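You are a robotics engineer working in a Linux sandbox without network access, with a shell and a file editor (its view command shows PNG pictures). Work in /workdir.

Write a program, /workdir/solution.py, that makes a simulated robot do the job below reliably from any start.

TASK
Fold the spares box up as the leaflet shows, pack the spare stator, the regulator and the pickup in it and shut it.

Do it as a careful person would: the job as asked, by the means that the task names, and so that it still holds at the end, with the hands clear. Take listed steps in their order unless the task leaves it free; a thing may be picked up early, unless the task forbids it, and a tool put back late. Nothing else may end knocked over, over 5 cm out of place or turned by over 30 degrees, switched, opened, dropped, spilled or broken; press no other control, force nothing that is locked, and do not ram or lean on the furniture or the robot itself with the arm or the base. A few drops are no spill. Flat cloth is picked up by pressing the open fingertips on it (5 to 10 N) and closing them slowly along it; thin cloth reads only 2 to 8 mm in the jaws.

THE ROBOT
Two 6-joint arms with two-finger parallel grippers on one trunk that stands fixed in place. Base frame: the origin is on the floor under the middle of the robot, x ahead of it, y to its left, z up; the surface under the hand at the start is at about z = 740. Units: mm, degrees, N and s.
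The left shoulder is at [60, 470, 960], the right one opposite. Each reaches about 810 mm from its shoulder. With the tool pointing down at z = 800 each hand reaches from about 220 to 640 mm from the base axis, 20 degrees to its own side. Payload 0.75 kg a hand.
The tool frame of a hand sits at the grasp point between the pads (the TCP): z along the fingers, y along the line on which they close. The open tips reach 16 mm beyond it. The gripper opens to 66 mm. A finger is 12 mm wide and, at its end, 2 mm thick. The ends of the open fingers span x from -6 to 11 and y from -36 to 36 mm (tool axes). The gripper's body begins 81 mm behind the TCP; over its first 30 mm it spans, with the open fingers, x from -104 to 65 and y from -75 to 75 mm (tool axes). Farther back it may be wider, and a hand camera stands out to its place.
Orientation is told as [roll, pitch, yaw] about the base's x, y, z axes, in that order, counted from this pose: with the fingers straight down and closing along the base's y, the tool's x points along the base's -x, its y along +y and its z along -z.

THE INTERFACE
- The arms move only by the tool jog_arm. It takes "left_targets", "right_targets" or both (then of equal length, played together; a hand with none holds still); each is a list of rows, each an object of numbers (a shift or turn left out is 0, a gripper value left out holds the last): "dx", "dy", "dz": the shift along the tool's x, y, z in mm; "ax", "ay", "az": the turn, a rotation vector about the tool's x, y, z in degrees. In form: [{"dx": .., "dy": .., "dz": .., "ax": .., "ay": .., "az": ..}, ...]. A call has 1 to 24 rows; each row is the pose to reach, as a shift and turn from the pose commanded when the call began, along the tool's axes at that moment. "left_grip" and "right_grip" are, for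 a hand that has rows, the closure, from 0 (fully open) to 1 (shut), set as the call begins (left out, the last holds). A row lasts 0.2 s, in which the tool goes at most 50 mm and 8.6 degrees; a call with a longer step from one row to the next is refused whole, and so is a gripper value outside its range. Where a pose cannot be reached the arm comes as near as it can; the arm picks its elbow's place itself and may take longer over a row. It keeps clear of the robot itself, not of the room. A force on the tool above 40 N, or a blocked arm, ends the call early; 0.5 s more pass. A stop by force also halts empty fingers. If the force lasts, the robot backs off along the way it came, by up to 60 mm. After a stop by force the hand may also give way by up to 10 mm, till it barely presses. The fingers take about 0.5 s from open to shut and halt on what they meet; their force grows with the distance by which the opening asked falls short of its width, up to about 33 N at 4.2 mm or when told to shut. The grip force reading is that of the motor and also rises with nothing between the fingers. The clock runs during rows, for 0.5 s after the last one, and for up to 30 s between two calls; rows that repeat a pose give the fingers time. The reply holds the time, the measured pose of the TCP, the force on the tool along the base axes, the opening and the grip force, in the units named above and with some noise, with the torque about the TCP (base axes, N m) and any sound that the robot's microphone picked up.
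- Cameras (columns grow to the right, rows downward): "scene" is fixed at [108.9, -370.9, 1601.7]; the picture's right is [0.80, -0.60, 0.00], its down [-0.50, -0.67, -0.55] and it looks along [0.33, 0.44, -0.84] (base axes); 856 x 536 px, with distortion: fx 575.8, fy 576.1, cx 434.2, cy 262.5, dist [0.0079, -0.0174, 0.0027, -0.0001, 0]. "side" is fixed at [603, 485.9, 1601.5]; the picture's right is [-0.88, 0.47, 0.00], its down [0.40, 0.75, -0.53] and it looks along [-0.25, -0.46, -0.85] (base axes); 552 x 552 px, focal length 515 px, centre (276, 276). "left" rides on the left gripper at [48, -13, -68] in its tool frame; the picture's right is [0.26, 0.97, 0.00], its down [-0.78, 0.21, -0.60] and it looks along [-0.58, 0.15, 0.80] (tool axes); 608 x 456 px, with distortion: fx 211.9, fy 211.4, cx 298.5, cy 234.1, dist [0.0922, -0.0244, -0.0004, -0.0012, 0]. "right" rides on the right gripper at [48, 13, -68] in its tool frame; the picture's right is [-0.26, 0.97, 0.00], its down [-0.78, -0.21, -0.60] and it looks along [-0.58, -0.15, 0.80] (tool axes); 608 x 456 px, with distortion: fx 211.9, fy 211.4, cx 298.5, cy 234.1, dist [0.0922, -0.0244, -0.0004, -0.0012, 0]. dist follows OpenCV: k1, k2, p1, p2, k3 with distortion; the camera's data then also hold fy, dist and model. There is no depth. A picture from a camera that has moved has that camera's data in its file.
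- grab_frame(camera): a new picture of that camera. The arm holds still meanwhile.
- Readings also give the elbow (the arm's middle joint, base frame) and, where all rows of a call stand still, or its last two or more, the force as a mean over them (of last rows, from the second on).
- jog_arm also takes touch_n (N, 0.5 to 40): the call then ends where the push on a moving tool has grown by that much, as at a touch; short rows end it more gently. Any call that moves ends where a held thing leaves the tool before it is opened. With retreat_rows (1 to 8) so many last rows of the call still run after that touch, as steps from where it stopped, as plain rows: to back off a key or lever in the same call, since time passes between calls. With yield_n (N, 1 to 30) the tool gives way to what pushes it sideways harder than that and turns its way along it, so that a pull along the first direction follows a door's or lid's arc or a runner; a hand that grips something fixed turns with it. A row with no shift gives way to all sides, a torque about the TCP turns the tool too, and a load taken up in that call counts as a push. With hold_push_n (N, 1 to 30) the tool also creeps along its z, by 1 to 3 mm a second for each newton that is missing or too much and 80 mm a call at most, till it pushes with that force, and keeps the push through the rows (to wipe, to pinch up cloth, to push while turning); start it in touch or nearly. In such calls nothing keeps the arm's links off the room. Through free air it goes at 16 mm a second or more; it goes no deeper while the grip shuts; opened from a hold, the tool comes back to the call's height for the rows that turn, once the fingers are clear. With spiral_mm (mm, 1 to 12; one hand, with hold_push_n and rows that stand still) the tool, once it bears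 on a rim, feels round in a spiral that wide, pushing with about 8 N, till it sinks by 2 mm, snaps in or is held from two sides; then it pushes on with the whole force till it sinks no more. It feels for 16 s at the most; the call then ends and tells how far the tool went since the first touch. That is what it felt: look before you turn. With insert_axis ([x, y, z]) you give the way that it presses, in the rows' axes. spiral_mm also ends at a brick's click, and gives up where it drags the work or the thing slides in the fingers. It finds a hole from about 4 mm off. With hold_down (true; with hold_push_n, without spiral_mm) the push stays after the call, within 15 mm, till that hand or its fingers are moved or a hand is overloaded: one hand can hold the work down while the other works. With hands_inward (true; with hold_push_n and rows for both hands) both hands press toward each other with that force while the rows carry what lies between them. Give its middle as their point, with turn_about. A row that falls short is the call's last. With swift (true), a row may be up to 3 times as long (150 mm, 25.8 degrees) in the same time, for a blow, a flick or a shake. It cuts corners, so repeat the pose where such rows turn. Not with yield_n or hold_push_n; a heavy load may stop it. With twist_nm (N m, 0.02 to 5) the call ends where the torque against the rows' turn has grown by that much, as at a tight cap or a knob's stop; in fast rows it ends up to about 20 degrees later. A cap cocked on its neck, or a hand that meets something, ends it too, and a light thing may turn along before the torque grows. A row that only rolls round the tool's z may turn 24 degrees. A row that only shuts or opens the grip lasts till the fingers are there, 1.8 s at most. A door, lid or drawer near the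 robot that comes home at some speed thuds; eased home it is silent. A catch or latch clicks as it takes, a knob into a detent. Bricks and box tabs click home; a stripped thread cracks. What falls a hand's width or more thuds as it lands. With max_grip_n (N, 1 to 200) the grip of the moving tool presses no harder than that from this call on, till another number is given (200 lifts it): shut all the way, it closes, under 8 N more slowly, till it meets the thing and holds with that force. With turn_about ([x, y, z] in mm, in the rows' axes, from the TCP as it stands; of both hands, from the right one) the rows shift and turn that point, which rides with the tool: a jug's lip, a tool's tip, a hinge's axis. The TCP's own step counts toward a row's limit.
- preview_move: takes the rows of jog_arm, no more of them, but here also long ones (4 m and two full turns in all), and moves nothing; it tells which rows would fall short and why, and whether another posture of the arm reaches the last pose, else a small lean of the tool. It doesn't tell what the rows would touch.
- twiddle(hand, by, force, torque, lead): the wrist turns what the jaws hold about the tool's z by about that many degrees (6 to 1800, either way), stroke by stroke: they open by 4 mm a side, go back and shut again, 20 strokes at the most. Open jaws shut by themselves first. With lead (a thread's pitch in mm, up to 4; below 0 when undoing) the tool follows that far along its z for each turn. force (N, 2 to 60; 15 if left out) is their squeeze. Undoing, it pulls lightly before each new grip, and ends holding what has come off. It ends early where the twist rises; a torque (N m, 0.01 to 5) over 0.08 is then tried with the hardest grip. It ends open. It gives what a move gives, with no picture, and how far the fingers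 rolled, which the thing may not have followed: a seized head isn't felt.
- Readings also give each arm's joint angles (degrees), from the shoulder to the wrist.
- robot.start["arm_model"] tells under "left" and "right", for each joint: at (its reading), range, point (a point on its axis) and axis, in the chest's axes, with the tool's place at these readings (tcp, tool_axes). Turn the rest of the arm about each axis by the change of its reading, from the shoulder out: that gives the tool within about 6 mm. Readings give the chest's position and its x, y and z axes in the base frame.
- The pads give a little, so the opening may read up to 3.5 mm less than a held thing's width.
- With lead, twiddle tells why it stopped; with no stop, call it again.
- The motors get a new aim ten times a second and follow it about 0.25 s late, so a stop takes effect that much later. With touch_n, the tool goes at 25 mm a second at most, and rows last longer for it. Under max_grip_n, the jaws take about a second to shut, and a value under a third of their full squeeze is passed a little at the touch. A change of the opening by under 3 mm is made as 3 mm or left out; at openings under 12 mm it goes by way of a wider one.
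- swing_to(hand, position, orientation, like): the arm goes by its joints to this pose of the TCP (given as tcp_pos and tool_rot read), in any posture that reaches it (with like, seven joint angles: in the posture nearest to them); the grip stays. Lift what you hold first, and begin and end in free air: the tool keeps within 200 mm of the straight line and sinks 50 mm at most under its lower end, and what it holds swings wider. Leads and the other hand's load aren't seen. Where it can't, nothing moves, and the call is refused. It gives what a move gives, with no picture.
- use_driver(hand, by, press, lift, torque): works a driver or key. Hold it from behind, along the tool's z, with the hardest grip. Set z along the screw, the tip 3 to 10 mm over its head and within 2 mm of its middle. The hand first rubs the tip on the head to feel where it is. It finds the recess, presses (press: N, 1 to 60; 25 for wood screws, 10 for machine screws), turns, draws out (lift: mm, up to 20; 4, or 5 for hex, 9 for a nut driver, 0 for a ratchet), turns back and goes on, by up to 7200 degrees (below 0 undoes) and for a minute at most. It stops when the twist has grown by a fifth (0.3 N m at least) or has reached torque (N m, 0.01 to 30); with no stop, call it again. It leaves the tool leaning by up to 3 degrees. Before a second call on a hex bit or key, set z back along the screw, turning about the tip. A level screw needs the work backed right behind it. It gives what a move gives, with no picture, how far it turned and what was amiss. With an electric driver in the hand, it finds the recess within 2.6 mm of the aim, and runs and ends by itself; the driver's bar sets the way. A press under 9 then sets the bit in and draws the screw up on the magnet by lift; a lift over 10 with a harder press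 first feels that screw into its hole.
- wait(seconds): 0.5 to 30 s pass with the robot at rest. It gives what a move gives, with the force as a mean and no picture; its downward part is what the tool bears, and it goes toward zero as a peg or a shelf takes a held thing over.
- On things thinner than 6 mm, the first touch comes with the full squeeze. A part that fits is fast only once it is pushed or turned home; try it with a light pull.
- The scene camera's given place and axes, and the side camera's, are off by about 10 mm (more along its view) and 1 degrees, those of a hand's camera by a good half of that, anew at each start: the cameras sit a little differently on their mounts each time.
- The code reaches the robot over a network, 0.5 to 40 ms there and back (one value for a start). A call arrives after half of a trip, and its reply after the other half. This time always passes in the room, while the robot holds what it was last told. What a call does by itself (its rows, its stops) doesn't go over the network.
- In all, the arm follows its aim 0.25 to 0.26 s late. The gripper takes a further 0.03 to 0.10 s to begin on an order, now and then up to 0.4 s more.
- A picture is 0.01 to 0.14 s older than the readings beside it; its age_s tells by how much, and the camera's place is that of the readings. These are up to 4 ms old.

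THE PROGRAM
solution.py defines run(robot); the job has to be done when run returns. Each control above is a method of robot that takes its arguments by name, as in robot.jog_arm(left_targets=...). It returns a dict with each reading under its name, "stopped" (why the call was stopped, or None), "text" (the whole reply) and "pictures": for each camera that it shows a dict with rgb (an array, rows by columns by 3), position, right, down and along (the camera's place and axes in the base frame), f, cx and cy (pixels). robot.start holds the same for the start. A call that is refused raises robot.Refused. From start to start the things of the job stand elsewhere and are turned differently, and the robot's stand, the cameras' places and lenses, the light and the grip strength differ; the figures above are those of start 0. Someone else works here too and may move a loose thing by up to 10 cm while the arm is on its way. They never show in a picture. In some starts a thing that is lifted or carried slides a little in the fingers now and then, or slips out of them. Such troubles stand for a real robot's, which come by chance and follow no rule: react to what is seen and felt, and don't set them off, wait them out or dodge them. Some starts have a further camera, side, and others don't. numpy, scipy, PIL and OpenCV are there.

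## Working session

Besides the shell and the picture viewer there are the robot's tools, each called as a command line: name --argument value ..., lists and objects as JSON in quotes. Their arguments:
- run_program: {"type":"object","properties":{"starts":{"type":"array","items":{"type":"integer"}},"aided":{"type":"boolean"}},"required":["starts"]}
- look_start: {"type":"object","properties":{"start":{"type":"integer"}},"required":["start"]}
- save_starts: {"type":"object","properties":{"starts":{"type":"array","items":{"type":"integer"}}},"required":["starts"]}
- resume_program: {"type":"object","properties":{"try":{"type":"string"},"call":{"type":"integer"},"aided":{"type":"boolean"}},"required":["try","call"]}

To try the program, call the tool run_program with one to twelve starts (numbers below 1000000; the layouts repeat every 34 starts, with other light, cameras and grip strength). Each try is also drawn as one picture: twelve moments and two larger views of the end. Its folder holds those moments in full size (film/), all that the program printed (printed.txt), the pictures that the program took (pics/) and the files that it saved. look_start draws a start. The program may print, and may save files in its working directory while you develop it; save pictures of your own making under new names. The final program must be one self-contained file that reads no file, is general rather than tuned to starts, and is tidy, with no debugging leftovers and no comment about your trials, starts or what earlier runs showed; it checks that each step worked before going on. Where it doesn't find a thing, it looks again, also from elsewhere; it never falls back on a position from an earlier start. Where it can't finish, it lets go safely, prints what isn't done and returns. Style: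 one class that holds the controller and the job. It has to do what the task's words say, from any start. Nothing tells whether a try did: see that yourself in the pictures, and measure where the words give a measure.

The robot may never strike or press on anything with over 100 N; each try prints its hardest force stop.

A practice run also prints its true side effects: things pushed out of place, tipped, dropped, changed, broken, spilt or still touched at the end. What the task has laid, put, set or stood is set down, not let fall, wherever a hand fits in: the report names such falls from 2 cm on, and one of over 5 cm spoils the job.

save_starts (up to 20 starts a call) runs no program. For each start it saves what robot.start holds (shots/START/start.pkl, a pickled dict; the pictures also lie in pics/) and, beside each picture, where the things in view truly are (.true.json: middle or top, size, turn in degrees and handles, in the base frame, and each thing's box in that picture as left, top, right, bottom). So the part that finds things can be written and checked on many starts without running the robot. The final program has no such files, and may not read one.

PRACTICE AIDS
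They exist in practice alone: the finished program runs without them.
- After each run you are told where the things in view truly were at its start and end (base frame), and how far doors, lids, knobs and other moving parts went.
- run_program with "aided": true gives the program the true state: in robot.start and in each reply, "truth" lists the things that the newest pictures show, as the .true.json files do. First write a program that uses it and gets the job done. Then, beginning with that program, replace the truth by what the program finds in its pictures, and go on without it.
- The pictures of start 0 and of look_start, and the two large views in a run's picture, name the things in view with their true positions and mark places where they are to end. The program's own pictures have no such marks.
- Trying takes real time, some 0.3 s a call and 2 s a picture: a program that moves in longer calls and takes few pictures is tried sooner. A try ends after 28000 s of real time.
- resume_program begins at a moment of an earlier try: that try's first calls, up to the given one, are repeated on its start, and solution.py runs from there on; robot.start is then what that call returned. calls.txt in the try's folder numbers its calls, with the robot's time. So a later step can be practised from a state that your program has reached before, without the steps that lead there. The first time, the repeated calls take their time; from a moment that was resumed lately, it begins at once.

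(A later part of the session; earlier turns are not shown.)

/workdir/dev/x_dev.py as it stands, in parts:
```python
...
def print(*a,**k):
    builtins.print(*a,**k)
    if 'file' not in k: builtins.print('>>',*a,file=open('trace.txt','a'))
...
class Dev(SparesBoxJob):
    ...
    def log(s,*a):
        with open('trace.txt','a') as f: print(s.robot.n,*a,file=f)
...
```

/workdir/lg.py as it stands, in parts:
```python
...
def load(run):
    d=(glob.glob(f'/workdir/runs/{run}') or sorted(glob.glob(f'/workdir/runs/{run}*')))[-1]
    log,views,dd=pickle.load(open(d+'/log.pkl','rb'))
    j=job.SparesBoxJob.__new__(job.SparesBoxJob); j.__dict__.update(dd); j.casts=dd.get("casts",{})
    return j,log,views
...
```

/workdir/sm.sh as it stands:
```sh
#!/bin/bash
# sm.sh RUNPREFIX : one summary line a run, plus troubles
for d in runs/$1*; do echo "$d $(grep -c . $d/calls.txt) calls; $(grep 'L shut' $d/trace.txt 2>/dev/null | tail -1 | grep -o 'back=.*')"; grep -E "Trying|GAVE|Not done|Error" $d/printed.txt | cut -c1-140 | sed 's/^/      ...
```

```bash
cd /workdir && cat dev/a_head.py dev/b_motion.py; cat cl.py; cat rm.sh
```

```text
"""Folds the spares box from its flat blank, packs the three spares and shuts it.

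Units are mm, degrees and N. The box frame has its origin on the table under the middle of the
floor, u across the blank, v along it toward the lid, and z up.
"""
import contextlib
import itertools

import cv2
import numpy as np
from scipy.ndimage import map_coordinates
from scipy.spatial.transform import Rotation


class SparesBoxJob:
    HANDS = ("left", "right")
    TABLE = 740.0
    CARD = 3.0
    TIP = 16.0
    DOWN = np.diag([-1.0, 1.0, -1.0])
    JOINTS = [0, 1, 3, 4, 5, 6]
    HAND_CORNERS = np.array([(x, side * y, z) for side in (-1, 1) for x, y, z in (
        (-30, 69, -45), (20, 69, -45), (-37, 75, -73), (15, 75, -73), (-37, 75, -100), (15, 75, -100),
        (65, 25, -72), (65, 25, -110), (-60, 30, -93), (-104, 30, -93), (-104, 30, -140))])

    # Panels of the blank: parent, a point on the crease, the crease's axis, convex outline.
    PANELS = {
        "floor": (None, None, None, [(-96.5, -76.6), (96.5, -76.6), (96.5, 76.8), (-96.5, 76.8)]),
        "front": ("floor", (0, -76.6), (-1, 0), [(-96, -127.5), (96, -127.5), (96, -76.6), (-96, -76.6)]),
        "top": ("front", (0, -127.5), (-1, 0), [(-93, -134.4), (93, -134.4), (93, -127.5), (-93, -127.5)]),
        "inner": ("top", (0, -134.4), (-1, 0), [(-91, -183.2), (91, -183.2), (93, -134.4), (-93, -134.4)]),
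        "back": ("floor", (0, 76.8), (1, 0), [(-96, 76.8), (96, 76.8), (96, 127.7), (-96, 127.7)]),
        "lid": ("back", (0, 127.7), (1, 0), [(-91.8, 127.7), (91.8, 127.7), (91.8, 271.1), (-91.8, 271.1)]),
        "flap": ("lid", (0, 271.1), (1, 0), [(-87, 271.1), (87, 271.1), (76, 313.3), (-76, 313.3)]),
    }
    for s, mark in ((1, "+"), (-1, "-")):
        for name, parent, point, axis, outline in (
                ("side", "floor", (96.5, 0), (0, -s), [(96.5, -73.2), (147.7, -73.2), (147.7, 73.2), (96.5, 73.2)]),
                ("front ear", "side" + mark, (0, -73.2), (-1, 0),
                 [(99.5, -132), (136, -132), (145.6, -113), (145.6, -73.2), (99.5, -73.2)]),
                ("back ear", "side" + mark, (0, 73.2), (1, 0),
                 [(99.5, 73.2), (145.6, 73.2), (145.6, 113), (136, 132), (99.5, 132)]),
                ("wing", "lid", (91.8, 0), (0, -s),
                 [(91.8, 135), (103, 139), (114, 148), (125, 163), (135, 181), (135, 248.5), (91.8, 264.5)])):
            PANELS[name + mark] = (parent, (s * point[0], point[1]), axis, (np.array(outline) * (s, 1))[::s])
    del s, mark, name, parent, point, axis, outline
    CREASES = list(PANELS)[1:]

    # Parts: outer radius, the turn after which they look the same;
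    # the ways round that the jaws can take them, their opening, the width that they then hold, the tips'
    # height and the grip's distance from the middle; their place in the box and the tool's yaw there.
    PARTS = {
        "stator": {"radius": 40, "period": 45, "grasps": range(-105, 180, 15), "open": 44, "held": (18, 34),
                   "height": 9, "offset": 25, "goal": (-38, 2), "yaw": -90},
        "regulator": {"radius": 38, "period": 360, "grasps": (0, 90, 180, 270), "open": 66, "held": (48, 62),
                      "height": 6, "offset": 0, "goal": (46, 14), "yaw": 0},
        "pickup": {"radius": 28, "period": 180, "grasps": (0, 90, 180, 270), "open": 66, "held": (15, 58),
                   "height": 7, "offset": 0, "goal": (44, -38), "yaw": -90},
    }

    class Unfinished(Exception):
        """A step that could not be done."""

    class Setback(Exception):
        """A try at a step that went wrong."""

    def __init__(self, robot):
        self.robot = robot
        self.reading = dict(robot.start)
        self.arm = robot.start["arm_model"]
        self.links = {h: self.measure_links(h) for h in self.HANDS}
        self.mount = {h: self.camera_mount(h, robot.start["pictures"][h]) for h in self.HANDS}
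        self.fixed_cameras = [c for c in robot.start["pictures"] if c not in self.HANDS]
        self.setup_model()
        self.setup_motion()
        self.clicks = 0
        self.holds = {}  # how a hand holds the box down
        self.bias = {h: np.zeros(3) for h in self.HANDS}  # where a fingertip last felt the table
        self.loose = {}  # the creases that the step in hand can change, with their ranges
        self.places = {}  # x, y and yaw of each part
        self.packed = set()
        self.carried = None  # the part in the right hand, and the pose in which it was gripped
        self.surveys = 0
        self.edge, self.end = 150.0, -560.0  # the x and y beyond which there is no table, near and at the right
        self.vacant = None  # the spots that are free for a part

    # ------------------------------------------------------------------ geometry

    @staticmethod
    def turn(vector):
        """Rotation matrix of a rotation vector in degrees."""
        x, y, z = np.radians(np.asarray(vector, float))
        return cv2.Rodrigues(np.array([x, y, z]))[0]

    @staticmethod
    def turn_of(matrix):
        return Rotation.from_matrix(matrix).as_rotvec(degrees=True)

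    @classmethod
    def tool(cls, yaw, tilt=0.0, toward=0.0):
        """Tool axes: fingers down, turned by yaw, then tilted so that they point toward an azimuth."""
        a = np.radians(toward)
        return cls.turn([tilt * np.sin(a), -tilt * np.cos(a), 0]) @ cls.turn([0, 0, yaw]) @ cls.DOWN

    @staticmethod
    def yaw_of(axes):
        return np.degrees(np.arctan2(-axes[0, 1], axes[1, 1]))

    def forward(self, hand, q):
        """TCP, tool axes, joint axes and joint places for the six joint angles q."""
        model = self.arm[hand]
        rot, shift, axes, points = np.eye(3), np.array([0.0, 0.0, 960.0]), [], []
        for angle, j in zip(q, self.JOINTS):
            axis, point = np.array(model["axis"][j]), np.array(model["point"][j])
            axes.append(rot @ axis)
            points.append(rot @ point + shift)
            step = self.turn(axis / np.linalg.norm(axis) * (angle - model["at"][j]))
            shift = shift + rot @ (point - step @ point)
            rot = rot @ step
        return rot @ model["tcp"] + shift, rot @ np.array(model["tool_axes"]).T, np.array(axes), np.array(points)

    def jacobian(self, hand, q):
        p, R, axes, points = self.forward(hand, q)
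        return p, R, np.vstack([np.radians(np.cross(axes, p - points).T), axes.T])

    def measure_links(self, hand):
        """The shoulder's place, the links' lengths and the arm's axes with all joints at zero."""
        tcp, axes, joint_axes, points = self.forward(hand, np.zeros(6))
        upper, fore = points[2] - points[1], points[4] - points[2]
        return {"shoulder": points[1], "upper": np.linalg.norm(upper), "fore": np.linalg.norm(fore),
                "hand": np.linalg.norm(tcp - points[4]), "axes": axes,
                "signs": np.round(joint_axes[np.arange(6), [2, 1, 1, 2, 1, 2]]),
                "lean": np.degrees([np.arctan2(upper[0], upper[2]), np.arctan2(fore[0], fore[2])]),
                "limits": np.array(self.arm[hand]["range"])[self.JOINTS]}

    def inverse(self, hand, pose, near=None):
        """Joint angles for a pose, and the room in degrees that the tightest joint has left."""
        links = self.links[hand]
        wrist = pose[0] - links["hand"] * pose[1][:, 2] - links["shoulder"]
        a, b, span = links["upper"], links["fore"], np.linalg.norm(wrist)
        reach = min(span, a + b - 0.01)
        azimuth = np.degrees(np.arctan2(wrist[1], wrist[0]))
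        upper = np.degrees(np.arccos(wrist[2] / span) - np.arccos((a * a + reach * reach - b * b) / (2 * a * reach)))
        bend = np.degrees(np.arccos((reach * reach - a * a - b * b) / (2 * a * b)))
        shoulder, pitch = upper - links["lean"][0], upper + bend - links["lean"][1]
        rest = (self.turn([0, 0, azimuth]) @ self.turn([0, pitch, 0])).T @ pose[1] @ links["axes"].T
        flex = np.degrees(np.arccos(np.clip(rest[2, 2], -1, 1)))
        roll, spin = np.degrees([np.arctan2(rest[1, 2], rest[0, 2]), np.arctan2(rest[2, 1], -rest[2, 0])])
        options = [(np.array([azimuth, shoulder, pitch - shoulder, roll + flip, flex * (1 - flip / 90), spin + flip])
                    * links["signs"] + 180) % 360 - 180 for flip in (0, 180)]
        if near is None:
            q = min(options, key=lambda q: abs(q[3]) + 100 * (q[4] < 0))
        else:
            q = min((near + (q - near + 180) % 360 - 180 for q in options), key=lambda q: np.abs(q - near).sum())
        return q, min(np.min(q - links["limits"][:, 0]), np.min(links["limits"][:, 1] - q), (a + b - 8 - span) / 2)

    def joints(self, hand):
        return np.array(self.reading[hand + "_joint angles"])[self.JOINTS]

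    def read_pose(self, hand):
        rot = Rotation.from_euler("xyz", self.reading[hand + "_tool_rot"], degrees=True).as_matrix()
        return np.array(self.reading[hand + "_tcp_pos"], float), rot @ self.DOWN

    def corrected(self, hand, pose, q, offsets):
        """The pose to which the joints' offsets carry a pose that is read at the angles q."""
        p0, R0 = self.forward(hand, q)[:2]
        p1, R1 = self.forward(hand, q + offsets)[:2]
        return pose[0] + p1 - p0, R1 @ R0.T @ pose[1]

    def pose(self, hand):
        """Where the TCP truly is."""
        return self.corrected(hand, self.read_pose(hand), self.joints(hand), self.state[self.slot[hand]][:6])

    # ------------------------------------------------------------------ motion

    STIFFNESS = np.radians([60.0, 200.0, 190.0, 15.0, 60.0, 10.0])  # N m a degree
    FRICTION = 6.0  # by so much a pressing hand reads more than it presses

    def setup_motion(self):
        """Each joint trails its command by a sag, and by a play against the way that it last went."""
        self.command = {h: self.read_pose(h) for h in self.HANDS}
        self.aim = {h: self.joints(h) for h in self.HANDS}
        self.way = {h: np.zeros(6) for h in self.HANDS}
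        self.push = {h: np.zeros(3) for h in self.HANDS}
        self.shut_jaws = {h: False for h in self.HANDS}
        self.trail = {h: np.zeros((6, 2)) for h in self.HANDS}
        self.trail_cov = {h: np.tile(np.diag([0.3, 0.1]) ** 2, (6, 1, 1)) for h in self.HANDS}

    def between(self, a, b, share):
        return a[0] + share * (b[0] - a[0]), self.turn(share * self.turn_of(b[1] @ a[1].T)) @ a[1]

    def gap(self, a, b):
        """Shift and turn from pose a to pose b."""
        return np.r_[b[0] - a[0], self.turn_of(b[1] @ a[1].T)]

    def note(self, reply):
        self.reading.update(reply)
        self.clicks += str(reply.get("heard")).count("click")
        return reply

    def offsets(self, hand):
        return self.state[self.slot[hand][:6]]

    def aimed(self, hand):
        """The true pose at which the hand was last aimed."""
        return self.forward(hand, self.aim[hand] + self.offsets(hand))[:2]

    def lead(self, hand, q, way, push):
        """By how much the command has to lie ahead of the angles q to get there and push."""
        p, _, J = self.jacobian(hand, q)
        out = np.linalg.norm((p - self.links[hand]["shoulder"])[:2]) / 500
        sag = np.array([0, 0.25 - 0.6 * out ** 2, 0, 0, 0, 0]) + self.trail[hand][:, 0]
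        play = np.array([0.35, 0.3 + 0.5 * out ** 2, 0.42, 0.1, 0.12, 0.3]) + self.trail[hand][:, 1]
        return sag + np.maximum(play, 0) * way + np.degrees(J[:3].T) @ push / 1000 / self.STIFFNESS

    def send(self, rows, **options):
        """Plays rows of poses, as the readings would show them."""
        targets = {}
        for hand, poses in rows.items():
            p0, R0 = self.command[hand]
            steps = [np.r_[R0.T @ (p - p0), self.turn_of(R0.T @ R)].tolist() for p, R in poses]
            targets[hand + "_targets"] = [dict(zip(("dx", "dy", "dz", "ax", "ay", "az"), s)) for s in steps]
        self.shut_jaws.update({h: options[h + "_grip"] == 1 for h in rows if h + "_grip" in options})
        reply = self.note(self.robot.jog_arm(**targets, **options))
        if not reply["stopped"] and "short" not in reply["text"]:
            self.command.update({hand: poses[-1] for hand, poses in rows.items()})
            return
        for hand in self.HANDS if reply["stopped"] else rows:
            self.command[hand], self.aim[hand] = self.read_pose(hand), self.joints(hand)
            self.way[hand], self.push[hand] = np.zeros(6), np.zeros(3)
            self.trail_cov[hand][:, 0, 0] += 0.5
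        raise self.Setback(reply["stopped"] or "a pose was out of reach")

    def drive(self, courses, push=None, free=False, rest=0, **options):
        """Leads the joints through rows of angles. With free, what they miss by is taken as friction."""
        rows = {}
        for hand, course in courses.items():
            force = np.asarray((push or {}).get(hand, np.zeros(3)), float)
            forces = force if force.ndim == 2 else [force] * len(course)
            rows[hand] = []
            for q, force in zip(course, forces):
                step = q - self.aim[hand]
                self.way[hand] = np.clip(self.way[hand] + step / 0.04, -1, 1)
                self.trail_cov[hand][:, 0, 0] += 0.001 * np.abs(step[:3]).sum()
                self.aim[hand], self.push[hand] = q, force
                rows[hand].append(self.forward(hand, q + self.lead(hand, q, self.way[hand], force))[:2])
        rows = self.subdivide({h: self.command[h] for h in rows}, rows, 49, 8.4)
        rows = {hand: poses + poses[-1:] * rest for hand, poses in rows.items()}
        for first in range(0, len(next(iter(rows.values()))), 24):
            self.send({hand: poses[first:first + 24] for hand, poses in rows.items()}, **options)
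        for hand in courses if free else ():
            for j, miss in enumerate(self.joint_miss(hand)):
                H, P = np.array([1, self.way[hand][j]]), self.trail_cov[hand][j] + np.diag([0.06, 0.02]) ** 2
                gain = P @ H / (H @ P @ H + 0.05 ** 2)
                self.trail[hand][j] = np.clip(self.trail[hand][j] + gain * miss, (-2, -0.4), (2, 0.4))
                self.trail_cov[hand][j] = P - np.outer(gain, H @ P)

    def joint_miss(self, hand):
        return self.aim[hand] - self.joints(hand)

    def subdivide(self, starts, paths, step, turn):
        """Cuts paths of equal length into rows of at most step mm and turn degrees."""
        rows = {hand: [] for hand in paths}
        for k in range(len(next(iter(paths.values())))):
            ends = {h: (path[k - 1] if k else starts[h], path[k]) for h, path in paths.items()}
            gaps = [self.gap(*pair) for pair in ends.values()]
            count = max(max(np.linalg.norm(g[:3]) / step, np.linalg.norm(g[3:]) / turn, 0.1) for g in gaps)
            count = int(np.ceil(count))
            for hand, pair in ends.items():
                rows[hand] += [self.between(*pair, (i + 1) / count) for i in range(count)]
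        return rows

    def solve(self, hand, pose, near=None):
        q, room = self.inverse(hand, pose, near)
        if room < 0:
            raise self.Setback(f"the {hand} arm can't reach {np.round(pose[0])}")
        return q

    def move(self, paths, step=8.0, **options):
        """Moves hands along straight lines through true poses, step mm a row."""
        courses = {}
        for hand, poses in self.subdivide({h: self.aimed(h) for h in paths}, paths, step, 5).items():
            q, courses[hand] = self.aim[hand] + self.offsets(hand), []
            for pose in poses:
                q = self.solve(hand, pose, q)
                courses[hand].append(q - self.offsets(hand))
        self.drive(courses, **options)

    def travel(self, targets, **options):
        """Moves hands through free air by their joints, easing in at the end."""
        ends = {h: self.solve(h, pose) - self.offsets(h) for h, pose in targets.items()}
        count = int(max(np.max(np.abs(ends[h] - self.aim[h]) / (3, 3, 4, 7, 6, 7.5)) for h in ends)) + 1
        shares = np.r_[np.arange(1, count), count - 0.4, count - 0.1, count] / count
        courses = {h: [self.aim[h] + s * (q - self.aim[h]) for s in shares] for h, q in ends.items()}
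        self.drive(courses, free=True, **options)

    def rise(self, hand, height):
        """Lifts a hand till its fingertips are that far over the table: straight up, where the arm reaches."""
        self.holds.pop(hand, None)
        p, R = self.pose(hand)
        lift = self.TABLE + height - p[2] - self.TIP * R[2, 2]
        if lift > 5:
            inward = (self.links[hand]["shoulder"] - p) * (1, 1, 0)
            top = max(((p + (0, 0, lift) + share * inward, R) for share in (0, 0.03, 0.06, -0.1)),
                      key=lambda pose: min(self.inverse(hand, pose)[1], 0.5))
            self.move({hand: [(p + (0, 0, 5), R), top]}, step=25)

    def park(self, hand, R=None):
        """Takes a hand out of the other's way, and there turns it about to suit the tool axes R."""
        self.rise(hand, 90)
        spot = np.array([350.0, 300.0 if hand == "left" else -300.0, self.TABLE + 190])
        for axes in (self.aimed(hand)[1], R):
            if axes is not None:
                pose = max(((spot, self.tool(self.yaw_of(axes) + turn)) for turn in (0, -20, 20)),
                           key=lambda pose: min(self.inverse(hand, pose)[1], 5))
                if np.linalg.norm(self.gap(self.aimed(hand), pose)) > 15:
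                    self.travel({hand: pose})

    def approach(self, hand, pose, height=90):
        """Brings a hand to a pose from straight above."""
        lift = max(0, self.TABLE + height - pose[0][2] - self.TIP * pose[1][2, 2])
        above = pose[0] + (0, 0, lift), pose[1]
        gap = self.gap(self.aimed(hand), above)
        if np.linalg.norm(gap[3:]) > 100:
            self.park(hand, pose[1])
        if np.linalg.norm(gap[:2]) > 30 or np.linalg.norm(gap[3:]) > 12:
            self.rise(hand, height)
            self.travel({hand: above})
        if np.linalg.norm(self.gap(self.aimed(hand), pose)) > 0.1:
            self.move({hand: [pose]}, step=20, free=True)

    def miss(self, hand):
        """From where the fingertips are to where they were aimed."""
        (p0, R0), (p1, R1) = self.pose(hand), self.aimed(hand)
        return p1 - p0 + self.TIP * (R1[:, 2] - R0[:, 2])

    def effort(self, hand):
        """The force with which the hand pushes, from how far its joints are held off their aim."""
        give = np.degrees(self.jacobian(hand, self.aim[hand])[2][:3].T) / 1000 / self.STIFFNESS[:, None]
        return self.push[hand] + np.linalg.lstsq(give, self.joint_miss(hand), rcond=None)[0]

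    def settle(self, *hands, within=1.0):
        """Corrects the command until hands in free air are where they were aimed."""
        for _ in range(4):
            hands = [h for h in hands if np.linalg.norm(self.miss(h)) > within]
            if not hands:
                return True
            for hand in hands:
                if np.linalg.norm(self.reading[hand + "_contact_force"]) > 16:
                    raise self.Setback(f"the {hand} hand has met something")
                miss = self.joint_miss(hand)
                trailing = np.abs(miss) > (0.07, 0.07, 0.1, 0.3, 0.2, 0.6)
                self.way[hand] = np.where(trailing, np.sign(miss), self.way[hand])
            self.drive({h: [self.aim[h]] for h in hands}, free=True)
        return False

    def synchronise(self, hand):
        """Tells the arm its pose in absolute terms, so that its command is exactly known."""
        p, R = self.read_pose(hand)
        orientation = Rotation.from_matrix(R @ self.DOWN).as_euler("xyz", degrees=True)
        self.note(self.robot.swing_to(hand=hand, position=p.tolist(), orientation=orientation.tolist(),
                                      like=list(self.reading[hand + "_joint angles"])))
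        self.command[hand], self.aim[hand] = (p, R), self.joints(hand)

    def grip(self, hand, width, **options):
        closure = {hand + "_grip": float(np.clip(1 - width / 66.0, 0, 1))}
        self.send({hand: [self.command[hand]]}, **closure, **options)

    def level_frame(self):
        return self.box_frame()[0], self.turn([0, 0, self.state[self.slot["box"][5]]])

    def at(self, point, R, side=0.0):
        """The TCP pose that puts the fingertip at y = side on a point, both given in the box frame."""
        origin, axes = self.level_frame()
        return origin + axes @ (np.asarray(point, float) - R @ (3, side, self.TIP)), axes @ R

    def tip(self, hand, side=0.0):
        """Where the fingertip at y = side is in the box frame."""
        (p, R), (origin, axes) = self.pose(hand), self.level_frame()
        return axes.T @ (p + R @ (3, side, self.TIP) - origin)

    def force(self, vector):
        """A force given in the box frame, along the base's axes."""
        return np.asarray(vector, float) @ self.level_frame()[1].T

import pickle,numpy as np,sys,glob
np.set_printoptions(precision=1,suppress=True,linewidth=200)
d=(glob.glob('runs/'+sys.argv[1]) or sorted(glob.glob('runs/'+sys.argv[1]+'*')))[-1]
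log,views,dd=pickle.load(open(d+'/log.pkl','rb'))
a,b=int(sys.argv[2]),int(sys.argv[3]); hs=sys.argv[4] if len(sys.argv)>4 else 'lr'
for n,name,kw,r,c in log:
    if a<=n<=b and name!='grab_frame':
        o=[n,name[:4],{k[0]+k[-4:]:(len(v) if 'targets' in k else np.round(v,2).tolist() if not isinstance(v,str) else v) for k,v in kw.items()}]
        for h in('left','right'):
            if h[0] in hs: o+=[h[0].upper(),np.array(r[h+'_tcp_pos']),np.round(r[h+'_tool_rot']),'F',np.round(r[h+'_contact_force']),r[h+'_width']]+([np.round(r[h+'_joint angles'])] if 'q' in hs else [])
        print(' '.join(' '.join(str(x).split()) for x in o).replace('. ',' ').replace('.]',']').replace('[ ','['))
#!/bin/bash
# rm.sh "RUN:first:last ..." [globals] [extra] : one resume program for several moments
python3 - "$1" "${2:-}" "${3:-pass}" <<'P'
import sys,pickle
L=[]
for w in sys.argv[1].split():
    r,a,b=w.split(':'); p=f'/workdir/runs/{r}/ck_{a}.pkl'; d=pickle.load(open(p,'rb'))
    L.append((d['job']['reading']['time_s'],d['job']['reading']['left_joint angles']+d['job']['reading']['right_joint angles'],p,int(a),int(b))); print(r,d['n'])
open('dev/g1.py','w').write(f'''{sys.argv[2]}
def run(robot):
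    _,_,p,a,b=min({L!r},key=lambda e:abs(e[0]-robot.start['time_s'])+np.abs(np.array(e[1])-(list(robot.start['left_joint angles'])+list(robot.start['right_joint angles']))).sum())
    print(p)
    j=Dev(robot,p)
    {sys.argv[3]}
    j.go(a,b)
''')
P
python3 build.py dev/g1.py
```

```bash
cd /workdir && ./sm.sh 093 | cut -c1-200
```

```text
runs/093_start323 830 calls; back=84/88 lid=92/92
     Trying to pack the stator: stopped in row 4 (right hand): the held thing left the tool; the commanded pose is now the measured one.
     Trying to pack the regulator: stopped in row 4 (right hand): the held thing left the tool; the commanded pose is now the measured one.
runs/093_start324 820 calls; back=89/88 lid=92/94
     Trying to move the regulator out of the way: the jaws missed the regulator.
runs/093_start326 837 calls; back=89/87 lid=86/92
runs/093_start327 918 calls; back=89/88 lid=90/93
     Trying to raise the near side: stopped in row 3 (right hand): the force on the tool passed its limit at 40 N (the readings are from after th
runs/093_start328 818 calls; back=89/88 lid=88/92
     Trying to raise the near side: stopped in row 3 (right hand): the force on the tool passed its limit at 40 N (the readings are from after th
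runs/093_start329 810 calls; back=88/88 lid=86/94
     Trying to raise the near side: stopped in row 3 (right hand): the force on the tool passed its limit at 40 N (the readings are from after th
runs/093_start330 779 calls; back=90/88 lid=90/93
runs/093_start331 842 calls; back=89/88 lid=91/93
runs/093_start332 760 calls; back=87/88 lid=93/93
runs/093_start333 806 calls; back=89/87 lid=90/91
     Trying to turn the ears in: stopped in row 1 (left hand): the force on the tool passed its limit at 40 N (the readings are from after the st
     Trying to pack the stator: stopped in row 4 (right hand): the held thing left the tool; the commanded pose is now the measured one.
runs/093_start334 838 calls; back=89/87 lid=81/91
     Trying to turn the ears in: stopped in row 3 (left hand): the force on the tool passed its limit at 40 N (the readings are from after the st
runs/093_start335 757 calls; back=91/88 lid=88/92
```

```bash
cd /workdir && for r in 327 328 329; do echo == $r; grep -n -B7 -A1 "passed its limit" runs/093_start$r/trace.txt | cut -c1-220 | head -14; done; cat dev/x_dev.py | head -90
```

```text
== 327
109-240    start_flap:1052<fold_flap:1578 l tip [-114.8   23.4    6.3] miss [-1.1 -1.1 -0.2] F [-15.   7.   8.] w 66.0
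110-242    start_flap:1055<fold_flap:1578 l tip [-100.4   22.9   41.9] miss [-2.6 -0.6  0.1] F [-11.   0.   3.] w 66.0
111-243    start_flap:1057<fold_flap:1578 l tip [-118.7   22.5   54. ] miss [-2.1 -0.3 -0.2] F [0. 0. 2.] w 66.0
112-247 L fold_flap:1579<fold_side:1601  4 620 0.73 [405.1  16.2   3.3] [403.0, 14.0] 3.0 side-=16/17
113-248    bear:972<fold_flap:1576 r tip [26.4 -6.5  7.1] miss [ 2.9  2.8 -0. ] F [ 7.  6. 15.] w 65.1
114-249    bear:975<fold_flap:1576 r tip [26.1 -6.7  7.1] miss [ 3.2  2.9 -0. ] F [ 8.  8. 27.] w 64.9
115-255    raise_flap:1084<fold_flap:1581 l tip [-119.6   22.9    6.5] miss [ 0.  -1.4  0.7] F [-0.  2.  4.] w 66.0
116:256    # ['stops so far: 1, the hardest at 40 N', 'stopped in row 3 (right hand): the force on the tool passed its limit at 40 N (the readings are from after the stop); the commanded pose is now the measured one']
117:>> Trying to raise the near side: stopped in row 3 (right hand): the force on the tool passed its limit at 40 N (the readings are from after the stop); the commanded pose is now the measured one.
118-256 LETGO None
== 328
79-172    start_flap:1048<fold_flap:1578 l tip [-112.6   28.7    6.3] miss [-3.3 -6.4 -0.7] F [-16.  11.  15.] w 66.1
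80-173    start_flap:1052<fold_flap:1578 l tip [-112.5   28.5    6.3] miss [-3.4 -6.2 -0.7] F [-16.  13.  13.] w 66.1
81-175    start_flap:1055<fold_flap:1578 l tip [-105.7   27.5   30.2] miss [ 2.7 -5.3 11.2] F [-12.   1.  -1.] w 66.1
82-176    start_flap:1057<fold_flap:1578 l tip [-119.2   19.7   56.1] miss [-1.7  2.6 -2.3] F [ 2. -1.  0.] w 66.1
83-180 L fold_flap:1579<fold_side:1601  4 671 0.82 [414.7  28.4  -1.8] [417.0, 28.0] -2.0 side-=6/8
84-181    bear:972<fold_flap:1576 r tip [29.   3.8  6.4] miss [0.1 0.  0. ] F [-0. -3. 24.] w 65.4
85-188    raise_flap:1084<fold_flap:1581 l tip [-122.6   25.8    5.8] miss [ 0.3 -1.2  0.9] F [-2.  4.  4.] w 66.1
86:189    # ['stops so far: 1, the hardest at 40 N', 'stopped in row 3 (right hand): the force on the tool passed its limit at 40 N (the readings are from after the stop); the commanded pose is now the measured one']
87:>> Trying to raise the near side: stopped in row 3 (right hand): the force on the tool passed its limit at 40 N (the readings are from after the stop); the commanded pose is now the measured one.
88-189 LETGO None
== 329
85-182    start_flap:1052<fold_flap:1578 l tip [-115.2   22.8    7. ] miss [-0.7 -0.6 -0.1] F [-15.   8.  10.] w 66.1
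86-184    start_flap:1055<fold_flap:1578 l tip [-102.    22.8   42.1] miss [-1.  -0.6  0.6] F [-11.  -1.   2.] w 65.9
87-185    start_flap:1057<fold_flap:1578 l tip [-120.1   21.1   54.4] miss [-0.8  1.2 -0.5] F [ 1. -0.  1.] w 65.9
88-189 L fold_flap:1579<fold_side:1601  4 578 0.72 [405.7  19.7   1.5] [411.0, 18.0] 1.0 side-=15/17
89-190    bear:972<fold_flap:1576 r tip [29.4 -2.9  7.3] miss [ 3.2  3.3 -0.4] F [ 8.  6. 14.] w 64.9
90-191    bear:975<fold_flap:1576 r tip [29.2 -3.   7.2] miss [ 3.3  3.4 -0.3] F [ 7.  7. 29.] w 64.7
91-197    raise_flap:1084<fold_flap:1581 l tip [-122.9   24.8    6.4] miss [ 2.8 -2.9  1.4] F [-3.  8.  8.] w 65.9
92:198    # ['stops so far: 1, the hardest at 40 N', 'stopped in row 3 (right hand): the force on the tool passed its limit at 40 N (the readings are from after the stop); the commanded pose is now the measured one']
93:>> Trying to raise the near side: stopped in row 3 (right hand): the force on the tool passed its limit at 40 N (the readings are from after the stop); the commanded pose is now the measured one.
94-198 LETGO None
import pickle, os, time, sys, builtins
FILM=(); CAMS=('scene',); PATIENCE=4
def print(*a,**k):
    builtins.print(*a,**k)
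    if 'file' not in k: builtins.print('>>',*a,file=open('trace.txt','a'))
np.set_printoptions(precision=1,suppress=True,linewidth=220)
class Spy:
    def __init__(s,robot): s.r=robot; s.start=robot.start; s.Refused=robot.Refused; s.n=0; s.log=[]; s.truth={}; s.job=None
    def __getattr__(s,name):
        f=getattr(s.r,name)
        def g(**kw):
            r=f(**kw); s.n+=1
            for t in r.get('truth') or []: s.truth[t['name'].replace('spares box ','')]=dict(t,call=s.n)
            s.log.append((s.n,name,kw,{k:v for k,v in r.items() if k not in('pictures','truth','text')},dict(s.job.command) if s.job else None))
            if r.get('stopped') or 'short' in r['text'] or 'sound' in r['text'] or 'heard' in r['text']:
                s.job.log('   #',[l[:170] for l in r['text'].split('\n') if not l.startswith(('left_','right_','time','left joints','right joints','chest'))])
            return r
        return g
TN={'side-':'left side','side+':'right side','front ear-':'left front ear','front ear+':'right front ear','back ear-':'left back ear','back ear+':'right back ear','front':'front wall','top':'wall top','inner':'inner wall','back':'back wall','lid':'lid','wing-':'left lid wing','wing+':'right lid wing','flap':'lid flap'}
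class Dev(SparesBoxJob):
    def __init__(s,robot,ck=None):
        spy=Spy(robot)
        if ck:
            d=pickle.load(open(ck,'rb'))
            if isinstance(d,tuple): d={'job':d[2],'n':d[0][-1][0],'truth':d[1][-1][4]}
            s.__dict__.update(d["job"]); s.failures=0; s.__dict__.setdefault('casts',{}); s.robot=spy; spy.n=d['n']; spy.truth=d['truth']; s.note({k:v for k,v in robot.start.items() if k!='pictures'})
        else: super().__init__(spy)
        spy.job=s; s.views=[]
    def ck(s,name):
        pickle.dump({'job':{k:v for k,v in s.__dict__.items() if k not in('robot','views')},'n':s.robot.n,'truth':s.robot.truth},open(f'ck_{name}.pkl','wb'))
    def grab(s,cam):
        v=super().grab(cam)
        w={k:x for k,x in v.items() if k not in('colour','light','warm','kind')}; w['rgb']=cv2.imencode('.png',w['rgb'])[1]
        s.views.append((s.robot.n,w,s.state.copy(),s.cov.copy(),{k:dict(x) for k,x in s.robot.truth.items()},{h:s.reading[h+'_width'] for h in s.HANDS}))
        return v
    def dump(s): pickle.dump((s.robot.log,s.views,{k:v for k,v in s.__dict__.items() if k not in('robot','views')}),open('log.pkl','wb'))
    def T(s,*cams,tag=''):
        for c in cams or ('scene',): s.grab(c)
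        t=s.robot.truth; b=t.get('spares box',{})
        print('T',s.robot.n,tag,'box',b.get('centre'),b.get('yaw'),b.get('tilt'),' '.join(f"{k}={t[v]['now']:.0f}{'' if t[v]['call']>s.robot.n-len(cams or [1]) else '?'}" for k,v in TN.items() if v in t and abs(t[v]['now'])>.5 and s.changed(k,t[v]['now'])))
    def changed(s,k,a):
        d=s.__dict__.setdefault('shown',{}); c=abs(d.get(k,0)-a)>1.5
        if c: d[k]=a
        return c
    def H(s,h,tag='',side=0):
        print('H',s.robot.n,tag,h,'tip',s.tip(h,side),'miss',s.level_frame()[1].T@s.miss(h),'F',s.level_frame()[1].T@s.reading[h+'_contact_force'],'w',s.reading[h+'_width'])
    def log(s,*a):
        with open('trace.txt','a') as f: print(s.robot.n,*a,file=f)
    def where(s):
        f=sys._getframe(2); o=[]
        while f and len(o)<2:
            if f.f_code.co_name not in('move','drive','grip','send','travel','look','measure','<lambda>'): o.append(f'{f.f_code.co_name}:{f.f_lineno}')
            f=f.f_back
        return '<'.join(o)
    def tru(s,ks):
        t=s.robot.truth; return ' '.join(f"{k}={s.angle(k):.0f}/{t[TN[k]]['now']:.0f}" if TN[k] in t else f"{k}={s.angle(k):.0f}" for k in ks)
    def fit(s,*a,**k):
        r=super().fit(*a,**k); s.last=(int(r['count']),round(r['share'],2)); return r
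    def measure(s,views,creases,shifted):
        ok=super().measure(views,creases,shifted); b=s.robot.truth.get('spares box',{})
        s.log('L',s.where(),'' if ok else 'FAILED',len(views),*s.last,s.place(),b.get('centre',[0,0])[:2],b.get('yaw'),s.tru(creases))
        return ok
    def move(s,paths,*a,**k):
        super().move(paths,*a,**k); w=s.where()
        if w.split(':')[0] in('rise','approach'): return
        A=s.level_frame()[1].T
        for h in paths: s.log('  ',w,h[0],'tip',s.tip(h),'miss',A@s.miss(h),'F',(A@s.reading[h+'_contact_force']).round(),'w',s.reading[h+'_width'])
        if w.split(':')[0] in FILM:
            for c in CAMS: s.grab(c)
            t=s.robot.truth; b=t.get('spares box',{})
            s.log('     T',b.get('centre'),b.get('yaw'),b.get('tilt'),' '.join(f"{k}={t[v]['now']:.0f}" for k,v in TN.items() if v in t and s.changed(k,t[v]['now'])))
    def part_truth(s,k,m):
        c=s.robot.truth.get({'stator':'spare stator'}.get(k,k))
        if not c: return f'{k} {m[0]:.2f} {np.array(m[1:])}'
        p=max(s.PARTS[k]['period'],2)
        return f"{k} {m[0]:.2f} {np.array(m[1:3]).round()} err {m[1]-c['centre'][0]:.0f},{m[2]-c['centre'][1]:.0f},{(m[3]-c['yaw']+p/2)%p-p/2:.0f} tilt {c['tilt']}"
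    def assign(s,matches):
        r=super().assign(matches); s.log('S',' | '.join(s.part_truth(k,m) for k,m in r.items())); return r
    def match_part(s,view,part,spot,reach):
        m=super().match_part(view,part,spot,reach)
        if reach==40: s.log('P',s.part_truth(part,m))
        return m
    def map_table(s,v):
        super().map_table(v); s.log('edge',s.edge,'vacant',len(s.vacant),s.vacant.min(0),s.vacant.max(0))
    def calibrate_mount(s,v):
        r=super().calibrate_mount(v); s.log('mount',r,s.state[s.slot[v['camera']][6:]]); return r
    def let_go(s):
        s.log('LETGO',sys.exc_info()[1]); s.failures=s.__dict__.get('failures',0)+1
        if s.failures>PATIENCE: raise SystemError('enough')
        super().let_go()
```

```bash
cd /workdir && python3 cl.py 093_start327 248 256 rq | cut -c1-230; python3 cl.py 093_start328 181 189 rq | cut -c1-230; python3 cl.py 093_start329 190 198 rq | cut -c1-230; cat t43.py
```

```text
248 jog_ {'rgets': 2} R [431.1 3.4 763.1] [-0 -27 95] F [7 7 15] 65.1 [46 54 0 65 28 46 -66]
249 jog_ {'rgets': 2} R [430.8 3.3 763.1] [-0 -26 95] F [8 9 27] 64.9 [46 54 0 65 28 46 -66]
250 jog_ {'lgets': 1, 'lgrip': 0.0} R [430.8 3.3 763.1] [-0 -26 95] F [8 9 28] 64.9 [46 54 0 65 28 46 -66]
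251 jog_ {'lgets': 2} R [430.7 3.3 763.1] [-0 -26 95] F [7 9 28] 64.9 [46 54 0 66 28 46 -66]
252 jog_ {'lgets': 1} R [430.7 3.3 763.1] [-0 -26 95] F [8 8 27] 64.9 [46 54 0 66 28 46 -66]
253 jog_ {'lgets': 1} R [430.7 3.3 763.1] [-0 -26 95] F [7 8 27] 64.9 [46 54 0 66 27 46 -66]
254 jog_ {'lgets': 1} R [430.7 3.2 763.1] [-0 -26 95] F [6 8 27] 64.9 [46 54 0 66 27 46 -66]
255 jog_ {'lgets': 3} R [430.6 3.2 763.1] [-0 -26 95] F [7 8 27] 64.9 [46 54 0 66 27 46 -66]
256 jog_ {'lgets': 4} R [431.4 2.9 763.5] [-0 -26 95] F [-0 -2 2] 66.0 [46 54 0 66 27 46 -66]
181 jog_ {'rgets': 2} R [447.7 22.2 762.1] [-1 -28 98] F [-0 -3 24] 65.4 [45 59 0 55 29 50 -68]
182 jog_ {'lgets': 1, 'lgrip': 0.0} R [447.7 22.2 762.1] [-1 -28 98] F [-0 -2 25] 65.4 [45 59 0 55 29 50 -68]
183 jog_ {'lgets': 2} R [447.7 22.2 762.1] [-1 -28 98] F [-0 -3 26] 65.4 [45 59 0 55 29 50 -68]
184 jog_ {'lgets': 1} R [447.7 22.2 762.1] [-1 -28 98] F [0 -3 26] 65.4 [45 59 0 55 29 50 -68]
185 jog_ {'lgets': 1} R [447.7 22.2 762.1] [-1 -28 98] F [-1 -2 26] 65.4 [45 59 0 55 29 50 -68]
186 jog_ {'lgets': 1} R [447.7 22.2 762.1] [-1 -28 98] F [-0 -3 25] 65.4 [45 59 0 55 29 50 -68]
187 jog_ {'lgets': 1} R [447.7 22.2 762.1] [-1 -28 98] F [-0 -2 26] 65.4 [45 59 0 55 29 50 -68]
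188 jog_ {'lgets': 3} R [447.7 22.2 762.1] [-1 -28 98] F [0 -2 26] 65.4 [45 59 0 55 29 50 -68]
189 jog_ {'lgets': 4} R [448 22.1 762.4] [-1 -29 98] F [0 -1 2] 65.7 [45 59 0 55 29 50 -68]
190 jog_ {'rgets': 2} R [443.7 8.7 764.4] [-4 -29 98] F [8 6 14] 64.9 [45 55 0 64 31 44 -72]
191 jog_ {'rgets': 2} R [443.4 8.7 764.3] [-4 -29 99] F [7 7 29] 64.7 [45 55 0 64 30 44 -72]
192 jog_ {'lgets': 1, 'lgrip': 0.0} R [443.4 8.7 764.3] [-4 -29 99] F [7 7 29] 64.7 [45 55 0 64 30 44 -72]
193 jog_ {'lgets': 2} R [443.3 8.7 764.3] [-4 -29 99] F [7 8 29] 64.7 [45 55 0 64 30 44 -72]
194 jog_ {'lgets': 1} R [443.3 8.7 764.3] [-4 -29 99] F [7 6 29] 64.7 [45 55 0 64 30 44 -72]
195 jog_ {'lgets': 1} R [443.3 8.6 764.3] [-4 -29 99] F [7 8 29] 64.7 [45 55 0 64 30 44 -72]
196 jog_ {'lgets': 1} R [443.2 8.6 764.3] [-4 -29 99] F [7 7 29] 64.7 [45 55 0 64 30 44 -72]
197 jog_ {'lgets': 3} R [443.3 8.5 764.3] [-4 -29 99] F [6 7 29] 64.7 [45 55 0 64 30 44 -72]
198 jog_ {'lgets': 4} R [443.8 8.3 765 ] [-4 -29 99] F [-1 -2 4] 65.5 [45 55 0 64 30 44 -72]
import pickle,glob,numpy as np,re,sys
np.set_printoptions(precision=0,suppress=True,linewidth=200)
S={}
for d in sorted(sum([glob.glob(f'runs/{p}*') for p in sys.argv[1:]],[])):
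    try: log=pickle.load(open(d+'/log.pkl','rb'))[0]
    except Exception: continue
    marks=[(int(m[1]),int(m[2])) for m in re.finditer(r'^(\d+) ===== (\d+)',open(d+'/trace.txt').read(),re.M)]+[(10**6,99)]
    for (a,k),(b,_) in zip(marks,marks[1:]):
        for h in('left','right'):
            F=[np.array(r[h+'_contact_force']) for n,name,kw,r,c in log if a<n<=b and h+'_contact_force' in r]
            if F:
                f=max(F,key=np.linalg.norm); S.setdefault((k,h),[]).append(np.r_[np.linalg.norm(f),f])
for k,v in sorted(S.items()):
    v=np.array(v)
    if v[:,0].max()>25: print(k,len(v),'median',np.median(v,0),'top',np.sort(v[:,0])[-8:])
```

```bash
cd /workdir && cat > t58.py <<'E'
import pickle,glob,numpy as np,re,sys
np.set_printoptions(precision=0,suppress=True,linewidth=200)
step=int(sys.argv[1])
for d in sorted(sum([glob.glob(f'runs/{p}*') for p in sys.argv[2:]],[])):
    try: log=pickle.load(open(d+'/log.pkl','rb'))[0]
    except Exception: continue
    t=open(d+'/trace.txt').read()
    marks=[(int(m[1]),int(m[2])) for m in re.finditer(r'^(\d+) ===== (\d+)',t,re.M)]+[(10**6,99)]
    L={n:(kw,r) for n,name,kw,r,c in log}
    for (a,k),(b,_) in zip(marks,marks[1:]):
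        if k!=step: continue
        ns=[int(m[1]) for m in re.finditer(r'^(\d+)\s+raise_flap:1084',t,re.M) if a<int(m[1])<=b]
        for n in ns:
            print(d[-7:],n,' '.join(f"{np.linalg.norm(L[m][1]['right_contact_force']):.0f}{'!' if L[m][1].get('stopped') else ''}" for m in range(n-1,n+6) if 'right_contact_force' in L[m][1]),'|',np.array(L[n][1]['right_contact_force']),np.array(L[n+1][1]['right_contact_force']),np.array(L[n+2][1].get('right_contact_force',0)),'L',np.array(L[n+1][1]['left_contact_force']))
E
python3 t58.py 6 093; echo; python3 t58.py 5 093
```

```text
tart323 232 28 29 28 28 27 28 29 | [ 5.  5. 28.] [ 5.  7. 26.] [ 5.  5. 27.] L [-11.   7.   7.]
tart324 280 28 28 28 28 30 28 27 | [ 2.  4. 28.] [ 3.  3. 28.] [ 2.  4. 28.] L [-11.   7.   3.]
tart326 240 24 25 25 26 25 25 24 | [ 3.  1. 25.] [ 3.  1. 25.] [ 3.  0. 26.] L [-11.   6.   4.]
tart327 255 29 29 3! 1 2 1 0 | [ 7.  8. 27.] [-0. -2.  2.] [ 0. -1.  0.] L [-0.  2.  5.]
tart327 291 26 26 25 25 26 27 26 | [ 3.  3. 26.] [ 4.  4. 24.] [ 5.  3. 25.] L [-8.  3.  4.]
tart328 188 26 26 2! 3 3 3 3 | [ 0. -2. 26.] [ 0. -1.  2.] [2. 2. 1.] L [ 1. -1.  0.]
tart328 219 26 25 25 25 25 25 25 | [ 6.  1. 25.] [ 6.  2. 24.] [ 5.  2. 25.] L [-8.  5.  2.]
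tart329 197 30 30 4! 2 2 2 2 | [ 6.  7. 29.] [-1. -2.  4.] [-1. -1.  1.] L [-1.  2.  4.]
tart329 234 27 27 26 26 27 26 27 | [ 2. -0. 27.] [ 3. -1. 25.] [ 2.  1. 26.] L [-10.   6.   5.]
tart330 236 27 26 26 27 27 28 26 | [ 7.  6. 25.] [ 9.  7. 23.] [ 8.  7. 25.] L [-12.   6.   6.]
tart331 257 28 27 27 27 27 27 28 | [ 6.  4. 26.] [ 6.  6. 25.] [ 6.  5. 25.] L [-10.   5.   4.]
tart332 224 29 30 30 30 28 30 29 | [10. 10. 27.] [11. 12. 25.] [10. 11. 26.] L [-11.   5.   4.]
tart333 188 27 28 28 28 30 28 27 | [ 7.  6. 26.] [ 6.  6. 26.] [ 5.  6. 27.] L [-12.   7.   6.]
tart334 275 25 25 25 26 26 26 26 | [ 2.  1. 25.] [ 2.  2. 25.] [ 2.  2. 25.] L [-9.  6.  4.]
tart335 210 26 25 26 27 27 28 27 | [ 1.  0. 25.] [ 0. -0. 26.] [ 2.  2. 27.] L [-11.   6.   4.]

tart323 161 22 22 23 23 23 22 22 | [-1.  5. 22.] [-1.  5. 22.] [-0.  5. 22.] L [10. -3. -1.]
tart324 218 23 23 24 24 23 23 23 | [-5. -6. 22.] [-6. -5. 23.] [-6. -6. 23.] L [10. -4. -0.]
tart326 166 27 27 26 28 26 26 26 | [ 1.  7. 26.] [ 1.  8. 25.] [-0.  7. 27.] L [12. -3. -1.]
tart327 189 26 26 26 27 27 26 27 | [-0.  8. 24.] [-0.  7. 25.] [ 0.  7. 26.] L [ 9. -2. -1.]
tart328 131 25 25 25 25 25 25 25 | [-3.  7. 24.] [-3.  5. 24.] [-3.  5. 24.] L [ 8. -2. -1.]
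tart329 135 28 27 28 28 26 27 28 | [-5. -2. 26.] [-5. -4. 27.] [-5. -3. 28.] L [10. -4. -0.]
tart330 163 22 22 21 22 21 22 22 | [-3.  2. 21.] [-4.  2. 21.] [-4.  2. 21.] L [10. -2. -2.]
tart331 177 26 26 27 26 25 26 26 | [-5. -2. 26.] [-4. -2. 26.] [-4. -2. 26.] L [10. -4. -1.]
tart332 154 26 27 27 27 26 26 26 | [-0.  9. 25.] [ 0.  7. 26.] [-1.  7. 26.] L [10. -4. -1.]
tart333 128 27 27 28 28 26 27 28 | [-6. -2. 26.] [-6. -4. 28.] [-6. -4. 27.] L [10. -3. -0.]
tart334 208 27 28 28 27 27 27 27 | [-4. -5. 27.] [-3. -5. 28.] [-3. -5. 27.] L [ 9. -2.  0.]
tart335 141 27 27 28 26 26 26 26 | [-1.  5. 26.] [-2.  5. 27.] [-2.  4. 26.] L [ 8. -2. -0.]
```

```bash
cd /workdir && python3 cl.py 093_start327 254 256 lq | cut -c1-230;python3 cl.py 093_start327 290 293 lrq | cut -c1-260; grep -n "" runs/093_start327/calls.txt | sed -n 254,259p | cut -c1-600; python3 - <<'E'
import pickle
log=pickle.load(open('/workdir/runs/093_start327/log.pkl','rb'))[0]
for n,name,kw,r,c in log:
    if n==256: print(kw); print({k:v for k,v in r.items()})
E
```

```text
254 jog_ {'lgets': 1} L [280.3 38.7 768.7] [-8 20 91] F [1 -4 -2] 66.0 [62 33 0 106 6 20 150]
255 jog_ {'lgets': 3} L [280.4 39.6 759.9] [-8 20 92] F [-0 2 4] 66.0 [62 34 0 106 5 19 150]
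256 jog_ {'lgets': 4} L [287.2 40.1 760.2] [-8 20 91] F [-0 2 5] 66.0 [61 34 0 105 5 19 149]
290 jog_ {'lgets': 1} L [291.7 50 768.9] [-8 20 92] F [-1 1 1] 66.0 [60 32 0 107 7 20 147] R [439.6 26 762.6] [0 -28 94] F [4 2 25] 65.1 [46 59 0 56 27 50 -63]
291 jog_ {'lgets': 3} L [291.7 49.4 761.9] [-8 20 92] F [-1 1 1] 66.0 [60 33 0 107 8 18 146] R [439.5 26 762.6] [0 -28 94] F [3 3 26] 65.1 [46 59 0 56 27 50 -63]
292 jog_ {'lgets': 4} L [300.6 52.1 762.8] [-8 20 91] F [-8 3 4] 66.0 [59 34 0 106 8 20 145] R [439.6 25.9 762.5] [0 -28 94] F [4 4 24] 64.9 [46 59 0 56 27 50 -63]
293 jog_ {'lgets': 13} L [342.2 55.2 796.2] [-8 20 92] F [-6 3 2] 66.0 [54 32 0 101 8 27 140] R [439.7 25.8 762.6] [0 -28 94] F [5 3 25] 65.1 [46 59 0 56 27 50 -63]
254:254 347.9 s jog_arm
255:255 349.0 s jog_arm
256:256 350.1 s jog_arm
257:257 351.9 s jog_arm
258:258 353.1 s jog_arm
259:259 353.8 s swing_to
{'left_targets': [{'dx': -0.5796187416272948, 'dy': -24.187670572286592, 'dz': -2.901204857608135, 'ax': 1.7189208444941333, 'ay': 0.7451650786814887, 'az': -0.8670407838490019}, {'dx': -0.7917019687051422, 'dy': -26.917833506833848, 'dz': -2.6336902377056433, 'ax': 1.7423768496241803, 'ay': 0.7402750746764164, 'az': -0.8702045933419076}, {'dx': -1.0053456322363685, 'dy': -29.647006870989756, 'dz': -2.366460396280666, 'ax': 1.7656106362767017, 'ay': 0.7350148237728119, 'az': -0.8733487888539746}, {'dx': -1.0339157546477376, 'dy': -29.630668580844738, 'dz': -2.3558815882842787, 'ax': 1.761086385067624, 'ay': 0.7308888060841994, 'az': -0.8919981703663108}]}
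{'stopped': 'stopped in row 3 (right hand): the force on the tool passed its limit at 40 N (the readings are from after the stop); the commanded pose is now the measured one', 'time_s': 350.1, 'left_tcp_pos': [287.2, 40.1, 760.2], 'left_tool_rot': [-8.3, 20.1, 91.0], 'left_contact_force': [-0.2, 2.0, 4.9], 'left_torque': [0.1, 0.2, -0.25], 'left_width': 66.0, 'left_grasp_force': 0.0, 'left_joint angles': [61.4, 34.3, 0.0, 105.3, 5.4, 18.8, 149.0], 'left_elbow': [164.0, 277.9, 1173.8], 'right_tcp_pos': [431.4, 2.9, 763.5], 'right_tool_rot': [-0.5, -26.3, 95.1], 'right_contact_force': [-0.4, -2.0, 2.4], 'right_torque': [-0.06, 0.09, 0.01], 'right_width': 66.0, 'right_grasp_force': 0.1, 'right_joint angles': [45.6, 53.8, 0.0, 65.5, 27.3, 46.0, -66.1], 'right_elbow': [254.0, -271.9, 1089.1], "left joints allow a turn about the tool's z of": [260.0, -20.0], 'chest position': [-0.1, -0.1, 960.0], 'chest axes': [[1.0, 0.0, 0.0001], [0.0, 1.0, -0.0001], [-0.0001, 0.0001, 1.0]], 'stops so far': '1, the hardest at 40 N', 'stopped in row 3 (right hand)': 'the force on the tool passed its limit at 40 N (the readings are from after the stop); the commanded pose is now the measured one'}
```

```bash
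cd /workdir && cp solution.py /tmp/sol_dev.py && cat > solution.py <<'E'
import pickle,numpy as np,glob
from scipy.spatial.transform import Rotation
np.set_printoptions(precision=1,suppress=True,linewidth=200)
def run(robot):
    best=None
    for d,n0 in (('093_start327',256),('093_start328',189),('093_start329',198)):
        log=pickle.load(open(f'/workdir/runs/{d}/log.pkl','rb'))[0]
        L={n:(kw,r) for n,name,kw,r,c in log}
        e=np.abs(np.array(L[n0-1][1]['left_tcp_pos'])-robot.start['left_tcp_pos']).sum()
        if best is None or e<best[0]: best=(e,d,L[n0][0])
    print(best[:2])
    rows=best[2]['left_targets']
    for c in ('scene','side','left','right'):
        try: robot.grab_frame(camera=c)
        except Exception as x: print(x)
    r=robot.jog_arm(left_targets=rows)
    print(r['text'])
    for c in ('scene','side','left','right'):
        try: robot.grab_frame(camera=c)
        except Exception as x: print(x)
E
```

```text
(no output)
```

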